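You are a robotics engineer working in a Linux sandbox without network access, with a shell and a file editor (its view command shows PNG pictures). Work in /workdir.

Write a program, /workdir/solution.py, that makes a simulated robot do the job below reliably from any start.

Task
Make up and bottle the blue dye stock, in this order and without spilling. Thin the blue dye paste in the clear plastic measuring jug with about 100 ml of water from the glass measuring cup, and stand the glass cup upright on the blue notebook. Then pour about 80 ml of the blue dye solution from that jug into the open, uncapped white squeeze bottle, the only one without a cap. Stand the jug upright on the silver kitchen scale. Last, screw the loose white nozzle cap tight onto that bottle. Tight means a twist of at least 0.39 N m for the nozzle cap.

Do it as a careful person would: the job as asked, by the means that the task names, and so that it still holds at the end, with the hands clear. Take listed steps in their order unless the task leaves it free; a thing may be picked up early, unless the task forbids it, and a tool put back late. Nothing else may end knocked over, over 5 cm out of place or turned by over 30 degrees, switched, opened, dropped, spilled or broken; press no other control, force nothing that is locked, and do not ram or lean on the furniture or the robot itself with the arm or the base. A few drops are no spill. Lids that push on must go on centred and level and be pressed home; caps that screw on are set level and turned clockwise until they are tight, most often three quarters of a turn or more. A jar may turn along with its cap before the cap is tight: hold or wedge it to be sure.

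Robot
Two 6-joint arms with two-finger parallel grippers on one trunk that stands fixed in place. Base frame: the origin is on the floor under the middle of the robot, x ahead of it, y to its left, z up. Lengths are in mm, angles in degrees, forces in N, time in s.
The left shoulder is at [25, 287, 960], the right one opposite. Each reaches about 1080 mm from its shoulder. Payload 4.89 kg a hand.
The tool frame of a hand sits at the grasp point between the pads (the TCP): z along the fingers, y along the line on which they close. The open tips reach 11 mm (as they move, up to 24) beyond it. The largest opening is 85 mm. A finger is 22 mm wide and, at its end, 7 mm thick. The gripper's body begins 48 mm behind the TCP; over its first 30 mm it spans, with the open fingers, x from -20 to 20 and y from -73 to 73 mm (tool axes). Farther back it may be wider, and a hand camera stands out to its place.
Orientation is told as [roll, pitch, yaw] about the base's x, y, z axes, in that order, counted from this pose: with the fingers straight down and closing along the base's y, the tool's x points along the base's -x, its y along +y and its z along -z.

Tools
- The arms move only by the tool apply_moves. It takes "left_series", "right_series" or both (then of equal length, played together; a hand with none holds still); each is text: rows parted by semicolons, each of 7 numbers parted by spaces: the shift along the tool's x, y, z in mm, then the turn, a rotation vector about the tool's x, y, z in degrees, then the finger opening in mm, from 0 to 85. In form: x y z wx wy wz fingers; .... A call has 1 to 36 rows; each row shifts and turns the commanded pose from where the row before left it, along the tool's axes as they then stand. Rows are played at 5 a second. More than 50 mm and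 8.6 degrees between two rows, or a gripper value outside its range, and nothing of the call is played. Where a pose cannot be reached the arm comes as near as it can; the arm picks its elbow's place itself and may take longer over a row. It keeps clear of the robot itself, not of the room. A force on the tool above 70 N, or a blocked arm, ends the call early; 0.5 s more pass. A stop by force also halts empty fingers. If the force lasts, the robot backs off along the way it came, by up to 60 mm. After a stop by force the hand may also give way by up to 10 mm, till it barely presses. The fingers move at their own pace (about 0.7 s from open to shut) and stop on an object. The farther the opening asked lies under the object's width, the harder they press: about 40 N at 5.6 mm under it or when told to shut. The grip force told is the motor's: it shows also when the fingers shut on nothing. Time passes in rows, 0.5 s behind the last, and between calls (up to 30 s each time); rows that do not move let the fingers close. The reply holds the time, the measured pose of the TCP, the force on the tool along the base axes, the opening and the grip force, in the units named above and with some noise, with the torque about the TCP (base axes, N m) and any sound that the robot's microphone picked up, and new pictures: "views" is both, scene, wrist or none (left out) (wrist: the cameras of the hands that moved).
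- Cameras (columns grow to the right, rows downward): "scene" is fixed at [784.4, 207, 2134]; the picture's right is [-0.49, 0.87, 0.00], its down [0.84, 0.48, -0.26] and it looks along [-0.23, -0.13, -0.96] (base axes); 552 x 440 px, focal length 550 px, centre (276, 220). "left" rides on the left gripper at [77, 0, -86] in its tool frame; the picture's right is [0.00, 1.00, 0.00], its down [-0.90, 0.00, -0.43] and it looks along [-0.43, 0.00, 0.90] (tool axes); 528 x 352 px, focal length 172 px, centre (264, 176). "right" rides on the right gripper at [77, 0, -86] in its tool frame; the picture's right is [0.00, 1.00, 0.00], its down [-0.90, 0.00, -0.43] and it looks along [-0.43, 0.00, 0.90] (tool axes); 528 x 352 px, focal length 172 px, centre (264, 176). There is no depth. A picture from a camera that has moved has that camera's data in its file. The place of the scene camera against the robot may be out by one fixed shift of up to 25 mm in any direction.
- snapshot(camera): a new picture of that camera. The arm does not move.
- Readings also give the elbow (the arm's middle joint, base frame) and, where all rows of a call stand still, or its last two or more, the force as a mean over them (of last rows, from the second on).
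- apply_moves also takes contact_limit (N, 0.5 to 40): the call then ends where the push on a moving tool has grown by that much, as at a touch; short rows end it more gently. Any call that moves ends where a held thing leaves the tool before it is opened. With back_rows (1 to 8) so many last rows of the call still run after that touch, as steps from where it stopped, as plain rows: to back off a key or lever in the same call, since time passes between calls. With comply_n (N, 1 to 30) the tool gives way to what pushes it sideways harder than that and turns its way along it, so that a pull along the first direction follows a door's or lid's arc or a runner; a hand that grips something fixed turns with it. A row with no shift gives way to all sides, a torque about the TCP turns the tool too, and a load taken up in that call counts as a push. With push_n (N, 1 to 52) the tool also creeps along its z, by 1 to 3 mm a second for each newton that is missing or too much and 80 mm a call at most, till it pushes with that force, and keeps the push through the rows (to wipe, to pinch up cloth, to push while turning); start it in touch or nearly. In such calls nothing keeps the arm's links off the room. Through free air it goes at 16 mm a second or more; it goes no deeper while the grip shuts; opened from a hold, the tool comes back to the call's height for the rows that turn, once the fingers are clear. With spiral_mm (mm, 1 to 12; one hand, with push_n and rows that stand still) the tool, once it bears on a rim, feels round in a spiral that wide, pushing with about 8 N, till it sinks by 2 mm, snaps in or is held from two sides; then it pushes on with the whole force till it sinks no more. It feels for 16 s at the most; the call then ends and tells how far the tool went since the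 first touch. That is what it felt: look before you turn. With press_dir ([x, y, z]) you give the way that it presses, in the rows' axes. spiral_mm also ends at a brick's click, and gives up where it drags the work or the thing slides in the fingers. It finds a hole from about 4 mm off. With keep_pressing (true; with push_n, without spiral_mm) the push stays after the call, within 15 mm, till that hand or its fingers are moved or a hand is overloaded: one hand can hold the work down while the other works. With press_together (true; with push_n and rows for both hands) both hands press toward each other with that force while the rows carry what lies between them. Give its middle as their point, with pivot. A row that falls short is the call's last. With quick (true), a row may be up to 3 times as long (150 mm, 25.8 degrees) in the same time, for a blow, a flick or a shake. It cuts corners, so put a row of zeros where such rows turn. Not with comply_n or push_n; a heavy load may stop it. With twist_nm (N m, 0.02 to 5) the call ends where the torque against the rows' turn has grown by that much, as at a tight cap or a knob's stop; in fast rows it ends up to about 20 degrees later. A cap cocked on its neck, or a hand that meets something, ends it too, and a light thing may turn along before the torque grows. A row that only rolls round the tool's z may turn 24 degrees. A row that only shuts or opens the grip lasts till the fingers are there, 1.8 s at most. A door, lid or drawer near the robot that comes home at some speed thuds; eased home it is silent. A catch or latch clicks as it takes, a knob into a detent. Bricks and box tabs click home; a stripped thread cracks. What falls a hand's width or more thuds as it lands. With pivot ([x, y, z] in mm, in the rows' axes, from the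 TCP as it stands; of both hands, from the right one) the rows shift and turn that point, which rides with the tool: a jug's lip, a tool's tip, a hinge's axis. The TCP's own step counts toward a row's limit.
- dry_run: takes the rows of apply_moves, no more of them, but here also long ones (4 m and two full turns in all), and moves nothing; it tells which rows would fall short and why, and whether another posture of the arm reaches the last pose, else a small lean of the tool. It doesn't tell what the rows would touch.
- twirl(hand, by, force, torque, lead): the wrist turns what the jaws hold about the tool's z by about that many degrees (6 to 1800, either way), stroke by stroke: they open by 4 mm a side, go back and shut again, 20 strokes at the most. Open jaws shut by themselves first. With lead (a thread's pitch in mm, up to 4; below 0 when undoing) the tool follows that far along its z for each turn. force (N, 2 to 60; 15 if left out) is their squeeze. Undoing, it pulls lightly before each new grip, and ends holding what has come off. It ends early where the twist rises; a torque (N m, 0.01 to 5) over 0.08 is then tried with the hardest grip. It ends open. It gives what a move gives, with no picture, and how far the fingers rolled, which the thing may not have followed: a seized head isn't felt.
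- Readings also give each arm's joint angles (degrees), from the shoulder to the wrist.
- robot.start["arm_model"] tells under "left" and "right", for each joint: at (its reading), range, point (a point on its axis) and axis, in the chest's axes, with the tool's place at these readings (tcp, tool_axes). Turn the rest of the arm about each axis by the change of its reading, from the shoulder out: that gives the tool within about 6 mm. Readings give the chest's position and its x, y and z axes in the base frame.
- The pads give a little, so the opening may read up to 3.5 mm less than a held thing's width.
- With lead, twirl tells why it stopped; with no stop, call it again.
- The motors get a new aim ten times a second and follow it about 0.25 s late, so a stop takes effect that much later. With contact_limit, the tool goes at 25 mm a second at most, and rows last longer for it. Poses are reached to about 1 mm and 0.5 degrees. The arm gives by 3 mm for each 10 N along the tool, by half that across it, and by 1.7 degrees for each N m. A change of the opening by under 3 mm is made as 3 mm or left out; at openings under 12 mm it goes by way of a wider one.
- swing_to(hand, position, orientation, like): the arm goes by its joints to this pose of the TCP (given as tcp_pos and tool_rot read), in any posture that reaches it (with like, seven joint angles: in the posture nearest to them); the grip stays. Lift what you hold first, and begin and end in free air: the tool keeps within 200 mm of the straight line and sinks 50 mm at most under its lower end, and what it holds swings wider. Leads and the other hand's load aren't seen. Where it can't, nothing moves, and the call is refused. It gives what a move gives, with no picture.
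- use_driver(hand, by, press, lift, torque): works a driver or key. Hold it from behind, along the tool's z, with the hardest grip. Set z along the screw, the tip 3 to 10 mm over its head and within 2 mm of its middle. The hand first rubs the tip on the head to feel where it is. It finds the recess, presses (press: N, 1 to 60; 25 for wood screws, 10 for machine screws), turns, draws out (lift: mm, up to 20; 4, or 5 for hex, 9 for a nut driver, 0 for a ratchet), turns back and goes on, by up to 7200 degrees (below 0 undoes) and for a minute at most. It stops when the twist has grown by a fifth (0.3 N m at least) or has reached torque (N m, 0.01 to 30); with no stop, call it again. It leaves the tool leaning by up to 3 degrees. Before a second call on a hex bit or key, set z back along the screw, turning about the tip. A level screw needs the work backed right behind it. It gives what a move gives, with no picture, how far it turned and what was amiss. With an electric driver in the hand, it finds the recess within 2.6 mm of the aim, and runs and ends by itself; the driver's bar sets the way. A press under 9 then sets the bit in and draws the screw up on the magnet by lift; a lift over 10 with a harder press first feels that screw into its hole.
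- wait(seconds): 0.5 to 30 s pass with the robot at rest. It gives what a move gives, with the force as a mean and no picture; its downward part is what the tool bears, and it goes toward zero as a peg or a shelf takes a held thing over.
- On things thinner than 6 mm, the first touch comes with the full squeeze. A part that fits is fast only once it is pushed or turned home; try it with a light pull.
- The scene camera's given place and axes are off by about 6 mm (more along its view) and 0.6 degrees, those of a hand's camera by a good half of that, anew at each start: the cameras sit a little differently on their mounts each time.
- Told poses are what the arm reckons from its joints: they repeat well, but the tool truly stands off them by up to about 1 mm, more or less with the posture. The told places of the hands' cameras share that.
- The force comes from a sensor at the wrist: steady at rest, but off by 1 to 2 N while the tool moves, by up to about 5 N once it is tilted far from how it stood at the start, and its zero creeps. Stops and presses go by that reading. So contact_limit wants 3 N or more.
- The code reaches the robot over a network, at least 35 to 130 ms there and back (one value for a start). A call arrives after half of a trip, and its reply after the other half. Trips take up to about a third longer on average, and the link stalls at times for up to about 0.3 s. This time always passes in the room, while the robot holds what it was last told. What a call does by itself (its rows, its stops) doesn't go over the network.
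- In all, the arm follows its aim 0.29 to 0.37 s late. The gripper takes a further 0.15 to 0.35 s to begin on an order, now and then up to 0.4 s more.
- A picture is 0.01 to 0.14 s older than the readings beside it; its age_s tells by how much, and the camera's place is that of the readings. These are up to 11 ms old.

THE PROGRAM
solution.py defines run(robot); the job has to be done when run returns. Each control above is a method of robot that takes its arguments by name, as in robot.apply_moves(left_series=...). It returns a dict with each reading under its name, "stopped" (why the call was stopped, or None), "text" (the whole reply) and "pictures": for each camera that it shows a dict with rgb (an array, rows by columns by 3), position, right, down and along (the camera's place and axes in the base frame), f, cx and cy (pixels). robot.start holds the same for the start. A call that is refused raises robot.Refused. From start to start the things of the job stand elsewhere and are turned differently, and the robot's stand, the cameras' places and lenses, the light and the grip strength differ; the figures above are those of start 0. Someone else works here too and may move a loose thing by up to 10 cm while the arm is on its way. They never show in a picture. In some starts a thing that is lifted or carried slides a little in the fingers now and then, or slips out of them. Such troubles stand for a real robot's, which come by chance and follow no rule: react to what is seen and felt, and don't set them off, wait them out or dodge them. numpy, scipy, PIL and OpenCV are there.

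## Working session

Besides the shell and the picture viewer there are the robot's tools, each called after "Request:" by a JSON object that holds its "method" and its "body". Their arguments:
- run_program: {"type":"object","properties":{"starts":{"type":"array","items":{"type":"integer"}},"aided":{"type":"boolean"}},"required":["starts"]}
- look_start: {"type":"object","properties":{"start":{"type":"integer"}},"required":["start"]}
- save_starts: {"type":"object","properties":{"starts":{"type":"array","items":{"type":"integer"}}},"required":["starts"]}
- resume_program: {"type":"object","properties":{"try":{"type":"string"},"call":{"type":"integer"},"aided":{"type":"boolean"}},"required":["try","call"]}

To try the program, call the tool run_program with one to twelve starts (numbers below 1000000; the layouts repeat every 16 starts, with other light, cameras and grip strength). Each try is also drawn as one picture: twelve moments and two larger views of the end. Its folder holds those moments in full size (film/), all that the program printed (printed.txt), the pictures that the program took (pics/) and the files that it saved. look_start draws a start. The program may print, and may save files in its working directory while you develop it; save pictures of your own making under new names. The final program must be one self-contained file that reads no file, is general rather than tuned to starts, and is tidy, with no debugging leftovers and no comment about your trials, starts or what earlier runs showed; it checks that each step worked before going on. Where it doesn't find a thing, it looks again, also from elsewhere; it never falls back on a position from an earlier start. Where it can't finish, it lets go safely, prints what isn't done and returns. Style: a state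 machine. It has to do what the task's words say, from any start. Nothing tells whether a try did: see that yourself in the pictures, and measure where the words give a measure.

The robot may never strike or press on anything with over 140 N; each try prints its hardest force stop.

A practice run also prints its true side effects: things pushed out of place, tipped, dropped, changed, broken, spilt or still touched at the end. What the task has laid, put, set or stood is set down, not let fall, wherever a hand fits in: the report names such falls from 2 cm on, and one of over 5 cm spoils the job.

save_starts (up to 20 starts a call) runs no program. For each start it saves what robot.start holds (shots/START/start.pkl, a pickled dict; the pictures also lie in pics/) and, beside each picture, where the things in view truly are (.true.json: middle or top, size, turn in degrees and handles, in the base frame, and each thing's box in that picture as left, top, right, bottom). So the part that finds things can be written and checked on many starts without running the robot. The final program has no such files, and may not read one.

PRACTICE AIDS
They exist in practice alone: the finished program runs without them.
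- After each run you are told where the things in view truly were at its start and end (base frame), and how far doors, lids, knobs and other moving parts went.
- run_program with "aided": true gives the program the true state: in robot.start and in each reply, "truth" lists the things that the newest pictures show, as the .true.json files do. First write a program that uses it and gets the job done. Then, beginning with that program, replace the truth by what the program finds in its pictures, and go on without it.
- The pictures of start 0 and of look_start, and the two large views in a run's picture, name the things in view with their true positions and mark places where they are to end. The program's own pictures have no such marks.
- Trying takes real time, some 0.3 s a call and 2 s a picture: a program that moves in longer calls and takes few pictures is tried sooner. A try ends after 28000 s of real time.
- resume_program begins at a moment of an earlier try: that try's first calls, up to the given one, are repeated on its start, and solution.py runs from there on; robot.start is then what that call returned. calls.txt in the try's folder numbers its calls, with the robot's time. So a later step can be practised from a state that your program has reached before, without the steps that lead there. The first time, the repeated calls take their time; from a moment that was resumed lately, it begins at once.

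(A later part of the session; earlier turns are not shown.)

Request:
{"method": "run_program", "body": {"starts": [4000,4001,4002,4003,4004,4005,4006,4007,4008,4009,4010,4011], "aided": false}}

```text
start 4000: the program ran to its end; ended at 524 s after 237 calls; force stops 0; side effects: none; picture: runs/042_start4000/film.png
truly, at the start (base frame, mm): glass measuring cup middle [675.0, 285.0, 943.0], turned -177.0 degrees; plastic measuring jug middle [565.0, -61.0, 956.0], turned -149.0 degrees; notebook middle [606.0, 467.0, 906.0], turned 51.0 degrees; squeeze bottle middle [718.0, 93.0, 981.0], turned -86.0 degrees; kitchen scale pan top [648.0, -360.0, 918.0], turned -90.0 degrees; ringed tablespoon measure middle [598.0, -6.0, 905.0], turned 166.0 degrees
truly, at the end (base frame, mm): glass measuring cup middle [598.0, 469.0, 956.0], turned 2.0 degrees; plastic measuring jug middle [663.0, -365.0, 974.0], turned 166.0 degrees; notebook middle [606.0, 467.0, 906.0], turned 51.0 degrees; squeeze bottle middle [718.0, 92.0, 981.0], turned -86.0 degrees; kitchen scale pan top [648.0, -360.0, 918.0], turned -90.0 degrees; kitchen scale tare button middle [544.0, -415.0, 919.0], slid to -0.0 (shut 0.0, open 2.0); kitchen scale middle [630.0, -360.0, 909.0], turned -90.0 degrees; blue-handled spoon middle [562.0, 155.0, 906.0], turned 73.0 degrees
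truly, parts that move: upper box flap turns from -30 (shut) to 168 (open) degrees: 0 at the start, 0 to 0 on the way, 0 at the end; near side box flap turns from -178 (shut) to 20 (open) degrees: 0 at the start, 0 to 0 on the way, 0 at the end; kitchen scale tare button slides from 0 (shut) to 2 (open) mm: -0 at the start, -0 to -0 on the way, -0 at the end; dial turns from 0 (shut) to 355 (open) degrees: 0 at the start, 0 to 0 on the way, 0 at the end; spoon ring turns from -40 (shut) to 40 (open) degrees: -0 at the start, -0.1 to -0 on the way, -0.1 at the end; eighth-teaspoon measure turns from -70 (shut) to 70 (open) degrees: -0 at the start, -0 to -0 on the way, -0 at the end; far side box flap turns from -20 (shut) to 185 (open) degrees: -0 at the start, -0 to -0 on the way, -0 at the end; propping box flap turns from -200 (shut) to 0 (open) degrees: 0 at the start, 0 to 0 on the way, 0 at the end
done

start 4001: the program ran to its end; ended at 491 s after 235 calls; force stops 0; side effects: none; picture: runs/042_start4001/film.png
truly, at the start (base frame, mm): glass measuring cup middle [695.0, 223.0, 943.0], turned 52.0 degrees; plastic measuring jug middle [565.0, -111.0, 956.0], turned -149.0 degrees; notebook middle [624.0, 473.0, 906.0], turned 87.0 degrees; squeeze bottle middle [707.0, 78.0, 981.0], turned -23.0 degrees; kitchen scale pan top [648.0, -410.0, 918.0], turned -90.0 degrees
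truly, at the end (base frame, mm): glass measuring cup middle [622.0, 462.0, 956.0], turned 73.0 degrees; plastic measuring jug middle [667.0, -417.0, 974.0], turned 150.0 degrees; notebook middle [624.0, 473.0, 906.0], turned 87.0 degrees; squeeze bottle middle [707.0, 78.0, 981.0], turned -23.0 degrees; kitchen scale pan top [648.0, -410.0, 918.0], turned -90.0 degrees; kitchen scale tare button middle [544.0, -465.0, 919.0], slid to -0.0 (shut 0.0, open 2.0); kitchen scale middle [630.0, -410.0, 909.0], turned -90.0 degrees
truly, parts that move: upper box flap turns from -30 (shut) to 168 (open) degrees: 0 at the start, 0 to 0 on the way, 0 at the end; far side box flap turns from -20 (shut) to 185 (open) degrees: -0 at the start, -0 to -0 on the way, -0 at the end; near side box flap turns from -178 (shut) to 20 (open) degrees: 0 at the start, 0 to 0 on the way, 0 at the end; kitchen scale tare button slides from 0 (shut) to 2 (open) mm: -0 at the start, -0 to -0 on the way, -0 at the end; spoon ring turns from -40 (shut) to 40 (open) degrees: -0 at the start, -0.1 to -0 on the way, -0.1 at the end; eighth-teaspoon measure turns from -70 (shut) to 70 (open) degrees: -0 at the start, -0 to -0 on the way, -0 at the end; propping box flap turns from -200 (shut) to 0 (open) degrees: 0 at the start, 0 to 0 on the way, 0 at the end; dial turns from 0 (shut) to 355 (open) degrees: 0 at the start, 0 to 0 on the way, 0 at the end
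done

start 4002: the program ran to its end; ended at 546 s after 250 calls; force stops 0; side effects: spilled 5 ml or g; something was spilt; picture: runs/042_start4002/film.png
truly, at the start (base frame, mm): glass measuring cup middle [661.0, 261.0, 943.0], turned 89.0 degrees; plastic measuring jug middle [565.0, -111.0, 956.0], turned -149.0 degrees; notebook middle [630.0, 430.0, 906.0], turned -90.0 degrees; squeeze bottle middle [740.0, 165.0, 981.0], turned -88.0 degrees; kitchen scale pan top [648.0, -410.0, 918.0], turned -90.0 degrees; ringed tablespoon measure middle [598.0, -56.0, 905.0], turned 166.0 degrees
truly, at the end (base frame, mm): glass measuring cup middle [628.0, 416.0, 956.0], turned 75.0 degrees; plastic measuring jug middle [656.0, -425.0, 974.0], turned 106.0 degrees; notebook middle [630.0, 430.0, 906.0], turned -90.0 degrees; squeeze bottle middle [741.0, 164.0, 981.0], turned -90.0 degrees; kitchen scale pan top [648.0, -410.0, 918.0], turned -90.0 degrees; kitchen scale tare button middle [544.0, -465.0, 919.0], slid to -0.0 (shut 0.0, open 2.0); kitchen scale middle [630.0, -410.0, 909.0], turned -90.0 degrees
truly, parts that move: upper box flap turns from -30 (shut) to 168 (open) degrees: 0 at the start, 0 to 0 on the way, 0 at the end; near side box flap turns from -178 (shut) to 20 (open) degrees: 0 at the start, 0 to 0 on the way, 0 at the end; kitchen scale tare button slides from 0 (shut) to 2 (open) mm: -0 at the start, -0 to -0 on the way, -0 at the end; spoon ring turns from -40 (shut) to 40 (open) degrees: -0 at the start, -0.1 to -0 on the way, -0.1 at the end; eighth-teaspoon measure turns from -70 (shut) to 70 (open) degrees: -0 at the start, -0 to -0 on the way, -0 at the end; propping box flap turns from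 -200 (shut) to 0 (open) degrees: 0 at the start, 0 to 0 on the way, 0 at the end; far side box flap turns from -20 (shut) to 185 (open) degrees: -0 at the start, -0 to -0 on the way, -0 at the end; dial turns from 0 (shut) to 355 (open) degrees: 0 at the start, 0 to 0 on the way, 0 at the end
done

start 4003: the program ran to its end; ended at 522 s after 242 calls; force stops 0; side effects: none; picture: runs/042_start4003/film.png
truly, at the start (base frame, mm): glass measuring cup middle [781.0, 150.0, 943.0], turned 99.0 degrees; plastic measuring jug middle [665.0, -161.0, 956.0], turned -149.0 degrees; notebook middle [696.0, 361.0, 906.0], turned 0.0 degrees; squeeze bottle middle [668.0, 205.0, 981.0], turned -137.0 degrees; kitchen scale pan top [748.0, -460.0, 918.0], turned -90.0 degrees
truly, at the end (base frame, mm): glass measuring cup middle [700.0, 371.0, 956.0], turned -106.0 degrees; plastic measuring jug middle [751.0, -477.0, 974.0], turned 105.0 degrees; notebook middle [696.0, 361.0, 906.0], turned 0.0 degrees; squeeze bottle middle [668.0, 205.0, 981.0], turned -137.0 degrees; kitchen scale pan top [748.0, -460.0, 918.0], turned -90.0 degrees; nozzle cap middle [668.0, 205.0, 1068.0], turned 166.0 degrees; kitchen scale tare button middle [644.0, -515.0, 919.0], slid to -0.0 (shut 0.0, open 2.0)
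truly, parts that move: upper box flap turns from -30 (shut) to 168 (open) degrees: 0 at the start, 0 to 0 on the way, 0 at the end; far side box flap turns from -20 (shut) to 185 (open) degrees: -0 at the start, -0 to -0 on the way, -0 at the end; near side box flap turns from -178 (shut) to 20 (open) degrees: 0 at the start, 0 to 0 on the way, 0 at the end; kitchen scale tare button slides from 0 (shut) to 2 (open) mm: -0 at the start, -0 to -0 on the way, -0 at the end; eighth-teaspoon measure turns from -70 (shut) to 70 (open) degrees: -0 at the start, -0 to -0 on the way, -0 at the end; spoon ring turns from -40 (shut) to 40 (open) degrees: -0 at the start, -0.1 to -0 on the way, -0.1 at the end; propping box flap turns from -200 (shut) to 0 (open) degrees: 0 at the start, 0 to 0 on the way, 0 at the end; dial turns from 0 (shut) to 355 (open) degrees: 0 at the start, 0 to 0 on the way, 0 at the end
done

start 4004: the program ran to its end; ended at 523 s after 245 calls; force stops 0; side effects: none; picture: runs/042_start4004/film.png
truly, at the start (base frame, mm): glass measuring cup middle [698.0, 277.0, 943.0], turned 104.0 degrees; plastic measuring jug middle [615.0, -111.0, 956.0], turned -149.0 degrees; notebook middle [680.0, 430.0, 906.0], turned -90.0 degrees; squeeze bottle middle [749.0, 115.0, 981.0], turned -25.0 degrees; kitchen scale pan top [698.0, -410.0, 918.0], turned -90.0 degrees; blue-handled spoon middle [612.0, 105.0, 906.0], turned 73.0 degrees
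truly, at the end (base frame, mm): glass measuring cup middle [681.0, 420.0, 956.0], turned 78.0 degrees; plastic measuring jug middle [704.0, -428.0, 974.0], turned 106.0 degrees; notebook middle [680.0, 430.0, 906.0], turned -90.0 degrees; squeeze bottle middle [749.0, 115.0, 981.0], turned -25.0 degrees; kitchen scale pan top [698.0, -410.0, 918.0], turned -90.0 degrees; kitchen scale tare button middle [594.0, -465.0, 919.0], slid to -0.0 (shut 0.0, open 2.0); kitchen scale middle [680.0, -410.0, 909.0], turned -90.0 degrees
truly, parts that move: upper box flap turns from -30 (shut) to 168 (open) degrees: 0 at the start, 0 to 0 on the way, 0 at the end; kitchen scale tare button slides from 0 (shut) to 2 (open) mm: -0 at the start, -0 to -0 on the way, -0 at the end; spoon ring turns from -40 (shut) to 40 (open) degrees: -0 at the start, -0.1 to -0 on the way, -0.1 at the end; eighth-teaspoon measure turns from -70 (shut) to 70 (open) degrees: -0 at the start, -0 to -0 on the way, -0 at the end; near side box flap turns from -178 (shut) to 20 (open) degrees: 0 at the start, 0 to 0 on the way, 0 at the end; propping box flap turns from -200 (shut) to 0 (open) degrees: 0 at the start, 0 to 0 on the way, 0 at the end; far side box flap turns from -20 (shut) to 185 (open) degrees: -0 at the start, -0 to -0 on the way, -0 at the end; dial turns from 0 (shut) to 355 (open) degrees: 0 at the start, 0 to 0 on the way, 0 at the end
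done

start 4005: the program ran to its end; ended at 579 s after 270 calls; force stops 0; side effects: stirring spoon tipped; spilled 12 ml or g; stirring spoon was pushed out of place; something was spilt; picture: runs/042_start4005/film.png
truly, at the start (base frame, mm): glass measuring cup middle [646.0, 287.0, 943.0], turned 27.0 degrees; plastic measuring jug middle [565.0, -111.0, 956.0], turned -149.0 degrees; notebook middle [643.0, 477.0, 906.0], turned -88.0 degrees; squeeze bottle middle [727.0, 131.0, 981.0], turned 72.0 degrees; kitchen scale pan top [648.0, -410.0, 918.0], turned -90.0 degrees
truly, at the end (base frame, mm): glass measuring cup middle [640.0, 457.0, 956.0], turned 76.0 degrees; plastic measuring jug middle [649.0, -427.0, 974.0], turned 106.0 degrees; notebook middle [643.0, 477.0, 906.0], turned -88.0 degrees; squeeze bottle middle [727.0, 130.0, 981.0], turned 74.0 degrees; kitchen scale pan top [648.0, -410.0, 918.0], turned -90.0 degrees; kitchen scale tare button middle [544.0, -465.0, 919.0], slid to -0.0 (shut 0.0, open 2.0); kitchen scale middle [630.0, -410.0, 909.0], turned -90.0 degrees; blue-handled spoon middle [521.0, 130.0, 905.0], turned 123.0 degrees
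truly, parts that move: upper box flap turns from -30 (shut) to 168 (open) degrees: 0 at the start, 0 to 0 on the way, 0 at the end; far side box flap turns from -20 (shut) to 185 (open) degrees: -0 at the start, -0 to -0 on the way, -0 at the end; near side box flap turns from -178 (shut) to 20 (open) degrees: 0 at the start, 0 to 0 on the way, 0 at the end; kitchen scale tare button slides from 0 (shut) to 2 (open) mm: -0 at the start, -0 to -0 on the way, -0 at the end; spoon ring turns from -40 (shut) to 40 (open) degrees: -0 at the start, -0.1 to -0 on the way, -0.1 at the end; eighth-teaspoon measure turns from -70 (shut) to 70 (open) degrees: -0 at the start, -0 to -0 on the way, -0 at the end; propping box flap turns from -200 (shut) to 0 (open) degrees: 0 at the start, 0 to 0 on the way, 0 at the end; dial turns from 0 (shut) to 355 (open) degrees: 0 at the start, 0 to 0 on the way, 0 at the end
pour: the cup slipped out of the left hand
done

start 4006: the program ran to its end; ended at 582 s after 264 calls; force stops 0; side effects: none; picture: runs/042_start4006/film.png
truly, at the start (base frame, mm): glass measuring cup middle [781.0, 231.0, 943.0], turned -11.0 degrees; plastic measuring jug middle [665.0, -61.0, 956.0], turned -149.0 degrees; notebook middle [726.0, 422.0, 906.0], turned 60.0 degrees; squeeze bottle middle [790.0, 142.0, 981.0], turned 85.0 degrees; kitchen scale pan top [748.0, -360.0, 918.0], turned -90.0 degrees
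truly, at the end (base frame, mm): glass measuring cup middle [738.0, 422.0, 956.0], turned 132.0 degrees; plastic measuring jug middle [753.0, -374.0, 974.0], turned 118.0 degrees; notebook middle [726.0, 422.0, 906.0], turned 60.0 degrees; squeeze bottle middle [790.0, 142.0, 981.0], turned 84.0 degrees; kitchen scale pan top [748.0, -360.0, 918.0], turned -90.0 degrees; kitchen scale tare button middle [644.0, -415.0, 919.0], slid to -0.0 (shut 0.0, open 2.0)
truly, parts that move: upper box flap turns from -30 (shut) to 168 (open) degrees: 0 at the start, 0 to 0 on the way, 0 at the end; near side box flap turns from -178 (shut) to 20 (open) degrees: 0 at the start, 0 to 0 on the way, 0 at the end; spoon ring turns from -40 (shut) to 40 (open) degrees: -0 at the start, -0.1 to -0 on the way, -0.1 at the end; eighth-teaspoon measure turns from -70 (shut) to 70 (open) degrees: -0 at the start, -0 to -0 on the way, -0 at the end; kitchen scale tare button slides from 0 (shut) to 2 (open) mm: -0 at the start, -0 to -0 on the way, -0 at the end; propping box flap turns from -200 (shut) to 0 (open) degrees: 0 at the start, 0 to 0 on the way, 0 at the end; far side box flap turns from -20 (shut) to 185 (open) degrees: -0 at the start, -0 to -0 on the way, -0 at the end; dial turns from 0 (shut) to 355 (open) degrees: 0 at the start, 0 to 0 on the way, 0 at the end
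survey: not found: cup
done

start 4007: the program ran to its end; ended at 506 s after 227 calls; force stops 0; side effects: none; picture: runs/042_start4007/film.png
truly, at the start (base frame, mm): glass measuring cup middle [741.0, 159.0, 943.0], turned -112.0 degrees; plastic measuring jug middle [615.0, -161.0, 956.0], turned -149.0 degrees; notebook middle [680.0, 380.0, 906.0], turned -90.0 degrees; squeeze bottle middle [721.0, 25.0, 981.0], turned 7.0 degrees; kitchen scale pan top [698.0, -460.0, 918.0], turned -90.0 degrees
truly, at the end (base frame, mm): glass measuring cup middle [675.0, 367.0, 956.0], turned 75.0 degrees; plastic measuring jug middle [716.0, -461.0, 974.0], turned -179.0 degrees; notebook middle [680.0, 380.0, 906.0], turned -90.0 degrees; squeeze bottle middle [722.0, 24.0, 981.0], turned 5.0 degrees; kitchen scale pan top [698.0, -460.0, 918.0], turned -90.0 degrees; kitchen scale tare button middle [594.0, -515.0, 919.0], slid to -0.0 (shut 0.0, open 2.0); kitchen scale middle [680.0, -460.0, 909.0], turned -90.0 degrees
truly, parts that move: upper box flap turns from -30 (shut) to 168 (open) degrees: 0 at the start, 0 to 0 on the way, 0 at the end; far side box flap turns from -20 (shut) to 185 (open) degrees: -0 at the start, -0 to -0 on the way, -0 at the end; near side box flap turns from -178 (shut) to 20 (open) degrees: 0 at the start, 0 to 0 on the way, 0 at the end; kitchen scale tare button slides from 0 (shut) to 2 (open) mm: -0 at the start, -0 to -0 on the way, -0 at the end; eighth-teaspoon measure turns from -70 (shut) to 70 (open) degrees: -0 at the start, -0 to -0 on the way, -0 at the end; spoon ring turns from -40 (shut) to 40 (open) degrees: -0 at the start, -0.1 to -0 on the way, -0.1 at the end; propping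 box flap turns from -200 (shut) to 0 (open) degrees: 0 at the start, 0 to 0 on the way, 0 at the end; dial turns from 0 (shut) to 355 (open) degrees: 0 at the start, 0 to 0 on the way, 0 at the end
done

start 4008: the program ran to its end; ended at 587 s after 259 calls; force stops 0; side effects: none; picture: runs/042_start4008/film.png
truly, at the start (base frame, mm): glass measuring cup middle [746.0, 281.0, 943.0], turned 158.0 degrees; plastic measuring jug middle [615.0, -111.0, 956.0], turned -149.0 degrees; notebook middle [633.0, 467.0, 906.0], turned -175.0 degrees; squeeze bottle middle [755.0, 26.0, 981.0], turned -165.0 degrees; kitchen scale pan top [698.0, -410.0, 918.0], turned -90.0 degrees
truly, at the end (base frame, mm): glass measuring cup middle [639.0, 465.0, 956.0], turned 153.0 degrees; plastic measuring jug middle [717.0, -417.0, 974.0], turned 147.0 degrees; notebook middle [633.0, 467.0, 906.0], turned -175.0 degrees; squeeze bottle middle [756.0, 28.0, 981.0], turned -176.0 degrees; kitchen scale pan top [698.0, -410.0, 918.0], turned -90.0 degrees; kitchen scale tare button middle [594.0, -465.0, 919.0], slid to -0.0 (shut 0.0, open 2.0); kitchen scale middle [680.0, -410.0, 909.0], turned -90.0 degrees
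truly, parts that move: upper box flap turns from -30 (shut) to 168 (open) degrees: 0 at the start, 0 to 0 on the way, 0 at the end; kitchen scale tare button slides from 0 (shut) to 2 (open) mm: -0 at the start, -0 to -0 on the way, -0 at the end; eighth-teaspoon measure turns from -70 (shut) to 70 (open) degrees: -0 at the start, -0 to -0 on the way, -0 at the end; spoon ring turns from -40 (shut) to 40 (open) degrees: -0 at the start, -0.1 to -0 on the way, -0.1 at the end; near side box flap turns from -178 (shut) to 20 (open) degrees: 0 at the start, 0 to 0 on the way, 0 at the end; dial turns from 0 (shut) to 355 (open) degrees: 0 at the start, 0 to 0 on the way, 0 at the end
fetch: the cap is not found
done

start 4009: the program ran to its end; ended at 596 s after 278 calls; force stops 0; side effects: none; picture: runs/042_start4009/film.png
truly, at the start (base frame, mm): glass measuring cup middle [744.0, 262.0, 943.0], turned -50.0 degrees; plastic measuring jug middle [615.0, -111.0, 956.0], turned -149.0 degrees; notebook middle [621.0, 465.0, 906.0], turned 173.0 degrees; squeeze bottle middle [742.0, 96.0, 981.0], turned -158.0 degrees; kitchen scale pan top [698.0, -410.0, 918.0], turned -90.0 degrees; blue-handled spoon middle [612.0, 105.0, 906.0], turned 73.0 degrees; ringed tablespoon measure middle [648.0, -56.0, 905.0], turned 166.0 degrees
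truly, at the end (base frame, mm): glass measuring cup middle [630.0, 459.0, 956.0], turned 149.0 degrees; plastic measuring jug middle [713.0, -418.0, 974.0], turned 150.0 degrees; notebook middle [621.0, 465.0, 906.0], turned 173.0 degrees; squeeze bottle middle [741.0, 96.0, 981.0], turned -162.0 degrees; kitchen scale pan top [698.0, -410.0, 918.0], turned -90.0 degrees; kitchen scale tare button middle [594.0, -465.0, 919.0], slid to -0.0 (shut 0.0, open 2.0); kitchen scale middle [680.0, -410.0, 909.0], turned -90.0 degrees
truly, parts that move: upper box flap turns from -30 (shut) to 168 (open) degrees: 0 at the start, 0 to 0 on the way, 0 at the end; kitchen scale tare button slides from 0 (shut) to 2 (open) mm: -0 at the start, -0 to -0 on the way, -0 at the end; eighth-teaspoon measure turns from -70 (shut) to 70 (open) degrees: -0 at the start, -0 to -0 on the way, -0 at the end; spoon ring turns from -40 (shut) to 40 (open) degrees: -0 at the start, -0.2 to -0 on the way, -0.2 at the end; near side box flap turns from -178 (shut) to 20 (open) degrees: 0 at the start, 0 to 0 on the way, 0 at the end; dial turns from 0 (shut) to 355 (open) degrees: 0 at the start, 0 to 0 on the way, 0 at the end
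pour: no way to pour into the bottle
done

start 4010: the program ran to its end; ended at 640 s after 308 calls; force stops 0; side effects: none; picture: runs/042_start4010/film.png
truly, at the start (base frame, mm): glass measuring cup middle [654.0, 324.0, 943.0], turned -18.0 degrees; plastic measuring jug middle [565.0, -61.0, 956.0], turned -149.0 degrees; notebook middle [588.0, 584.0, 906.0], turned -177.0 degrees; squeeze bottle middle [720.0, 86.0, 981.0], turned -109.0 degrees; kitchen scale pan top [648.0, -360.0, 918.0], turned -90.0 degrees; ringed tablespoon measure middle [598.0, -6.0, 905.0], turned 166.0 degrees
truly, at the end (base frame, mm): glass measuring cup middle [574.0, 568.0, 956.0], turned 48.0 degrees; plastic measuring jug middle [658.0, -364.0, 974.0], turned 165.0 degrees; notebook middle [588.0, 584.0, 906.0], turned -177.0 degrees; squeeze bottle middle [721.0, 86.0, 981.0], turned -106.0 degrees; kitchen scale pan top [648.0, -360.0, 918.0], turned -90.0 degrees; kitchen scale tare button middle [544.0, -415.0, 919.0], slid to -0.0 (shut 0.0, open 2.0); kitchen scale middle [630.0, -360.0, 909.0], turned -90.0 degrees; blue-handled spoon middle [562.0, 155.0, 906.0], turned 73.0 degrees
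truly, parts that move: upper box flap turns from -30 (shut) to 168 (open) degrees: 0 at the start, 0 to 0 on the way, 0 at the end; near side box flap turns from -178 (shut) to 20 (open) degrees: 0 at the start, 0 to 0 on the way, 0 at the end; kitchen scale tare button slides from 0 (shut) to 2 (open) mm: -0 at the start, -0 to -0 on the way, -0 at the end; dial turns from 0 (shut) to 355 (open) degrees: 0 at the start, 0 to 0 on the way, 0 at the end; spoon ring turns from -40 (shut) to 40 (open) degrees: -0 at the start, -0.2 to -0 on the way, -0.2 at the end; eighth-teaspoon measure turns from -70 (shut) to 70 (open) degrees: -0 at the start, -0 to -0 on the way, -0 at the end; far side box flap turns from -20 (shut) to 185 (open) degrees: -0 at the start, -0 to -0 on the way, -0 at the end
fetch: the cup has slid in the left hand
fetch: the cup has slid in the left hand
fetch: the jug has slid in the right hand
done

start 4011: the program ran to its end; ended at 521 s after 241 calls; force stops 0; side effects: none; picture: runs/042_start4011/film.png
truly, at the start (base frame, mm): glass measuring cup middle [735.0, 181.0, 943.0], turned -71.0 degrees; plastic measuring jug middle [615.0, -111.0, 956.0], turned -149.0 degrees; notebook middle [637.0, 492.0, 906.0], turned 179.0 degrees; squeeze bottle middle [762.0, 67.0, 981.0], turned -15.0 degrees; kitchen scale pan top [698.0, -410.0, 918.0], turned -90.0 degrees; blue-handled spoon middle [612.0, 105.0, 906.0], turned 73.0 degrees; ringed tablespoon measure middle [648.0, -56.0, 905.0], turned 166.0 degrees
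truly, at the end (base frame, mm): glass measuring cup middle [634.0, 481.0, 956.0], turned 75.0 degrees; plastic measuring jug middle [716.0, -418.0, 974.0], turned 149.0 degrees; notebook middle [637.0, 492.0, 906.0], turned 179.0 degrees; squeeze bottle middle [762.0, 67.0, 981.0], turned -15.0 degrees; kitchen scale pan top [698.0, -410.0, 918.0], turned -90.0 degrees; kitchen scale tare button middle [594.0, -465.0, 919.0], slid to -0.0 (shut 0.0, open 2.0); kitchen scale middle [680.0, -410.0, 909.0], turned -90.0 degrees
truly, parts that move: upper box flap turns from -30 (shut) to 168 (open) degrees: 0 at the start, 0 to 0 on the way, 0 at the end; kitchen scale tare button slides from 0 (shut) to 2 (open) mm: -0 at the start, -0 to -0 on the way, -0 at the end; eighth-teaspoon measure turns from -70 (shut) to 70 (open) degrees: -0 at the start, -0 to -0 on the way, -0 at the end; spoon ring turns from -40 (shut) to 40 (open) degrees: -0 at the start, -0.1 to -0 on the way, -0.1 at the end; near side box flap turns from -178 (shut) to 20 (open) degrees: 0 at the start, 0 to 0 on the way, 0 at the end; far side box flap turns from -20 (shut) to 185 (open) degrees: -0 at the start, -0 to -0 on the way, -0 at the end; dial turns from 0 (shut) to 355 (open) degrees: 0 at the start, 0 to 0 on the way, 0 at the end
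done
```

```bash
cd /workdir && ls runs/042_start4002 runs/042_start4002/film; cat runs/042_start4002/calls.txt | cut -c1-200 | head -170
```

```text
runs/042_start4002:
calls.txt
film
film.png
pics
printed.txt
solution.py

runs/042_start4002/film:
00_0s.png
01_33s.png
02_81s.png
03_114s.png
04_136s.png
05_173s.png
06_205s.png
07_256s.png
08_305s.png
09_381s.png
10_448s.png
11_546s.png
1 3.3 s apply_moves
2 3.4 s snapshot
3 7.9 s apply_moves
4 8.0 s snapshot
5 12.2 s apply_moves
6 12.3 s snapshot
7 16.4 s apply_moves
8 19.8 s apply_moves
9 19.9 s snapshot
10 24.2 s apply_moves
11 24.4 s snapshot
12 28.6 s apply_moves
13 28.8 s snapshot
14 32.8 s apply_moves
15 66.6 s apply_moves
16 66.7 s snapshot
17 71.3 s apply_moves
18 74.8 s apply_moves
19 75.0 s snapshot
20 80.6 s apply_moves
21 83.8 s apply_moves
22 84.0 s snapshot
23 88.4 s apply_moves
24 91.1 s apply_moves
25 95.3 s apply_moves
26 95.4 s snapshot
27 99.5 s apply_moves
28 99.7 s snapshot
29 105.1 s apply_moves
30 107.8 s apply_moves
31 107.9 s snapshot
32 108.7 s snapshot
33 109.2 s snapshot
34 114.0 s apply_moves
35 119.3 s apply_moves
36 119.4 s snapshot
37 120.1 s snapshot
38 121.1 s snapshot
39 123.7 s apply_moves
40 123.8 s snapshot
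41 127.6 s apply_moves
42 129.8 s wait
43 129.9 s snapshot
44 130.1 s snapshot
45 134.3 s apply_moves
46 136.4 s wait
47 136.5 s snapshot
48 136.7 s snapshot
49 140.5 s apply_moves
50 142.7 s wait
51 142.8 s snapshot
52 142.9 s snapshot
53 146.6 s apply_moves
54 148.7 s wait
55 148.9 s snapshot
56 149.1 s snapshot
57 152.7 s apply_moves
58 154.8 s wait
59 154.9 s snapshot
60 155.1 s snapshot
61 158.2 s apply_moves
62 160.3 s wait
63 160.4 s snapshot
64 160.6 s snapshot
65 163.2 s apply_moves
66 165.3 s wait
67 165.4 s snapshot
68 165.7 s snapshot
69 168.0 s apply_moves
70 170.1 s wait
71 170.3 s snapshot
72 170.4 s snapshot
73 172.9 s apply_moves
74 175.0 s wait
75 175.1 s snapshot
76 175.3 s snapshot
77 177.4 s apply_moves
78 179.6 s wait
79 179.7 s snapshot
80 183.5 s apply_moves
81 184.8 s apply_moves
82 187.2 s apply_moves
83 190.0 s apply_moves
84 190.2 s snapshot
85 190.7 s snapshot
86 194.8 s apply_moves
87 200.1 s apply_moves
88 205.3 s apply_moves
89 205.5 s snapshot
90 205.8 s snapshot
91 209.8 s apply_moves
92 212.3 s apply_moves
93 212.4 s snapshot
94 215.0 s apply_moves
95 215.1 s snapshot
96 217.4 s apply_moves
97 219.8 s apply_moves
98 221.6 s apply_moves
99 223.9 s apply_moves
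100 225.7 s apply_moves
101 225.9 s snapshot
102 230.3 s apply_moves
103 233.8 s apply_moves
104 233.9 s snapshot
105 236.9 s apply_moves
106 240.8 s apply_moves
107 242.7 s apply_moves
108 244.7 s apply_moves
109 244.8 s snapshot
110 246.3 s apply_moves
111 247.5 s apply_moves
112 250.5 s apply_moves
113 252.5 s apply_moves
114 255.7 s apply_moves
115 255.8 s snapshot
116 260.1 s apply_moves
117 260.3 s snapshot
118 264.5 s apply_moves
119 264.7 s snapshot
120 265.1 s snapshot
121 265.3 s snapshot
122 271.2 s apply_moves
123 273.3 s apply_moves
124 273.4 s snapshot
125 273.9 s snapshot
126 274.3 s snapshot
127 276.4 s apply_moves
128 276.5 s snapshot
129 281.8 s apply_moves
130 286.8 s apply_moves
131 289.0 s wait
132 289.1 s snapshot
133 289.3 s snapshot
134 293.2 s apply_moves
135 295.3 s wait
136 295.4 s snapshot
137 295.6 s snapshot
138 299.0 s apply_moves
139 301.1 s wait
140 301.3 s snapshot
141 301.5 s snapshot
142 304.6 s apply_moves
143 306.8 s wait
144 306.9 s snapshot
145 307.1 s snapshot
146 310.2 s apply_moves
147 312.3 s wait
148 312.4 s snapshot
149 312.8 s snapshot
150 315.3 s apply_moves
151 317.5 s wait
152 317.6 s snapshot
153 317.8 s snapshot
154 319.9 s apply_moves
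155 322.1 s wait
156 322.2 s snapshot
157 322.4 s snapshot
158 324.4 s apply_moves
159 326.6 s wait
160 326.7 s snapshot
161 329.4 s apply_moves
162 330.6 s apply_moves
163 335.1 s apply_moves
164 335.2 s snapshot
165 335.7 s snapshot
166 341.6 s apply_moves
167 347.0 s apply_moves
168 348.8 s apply_moves
169 349.0 s snapshot
170 349.4 s snapshot
```

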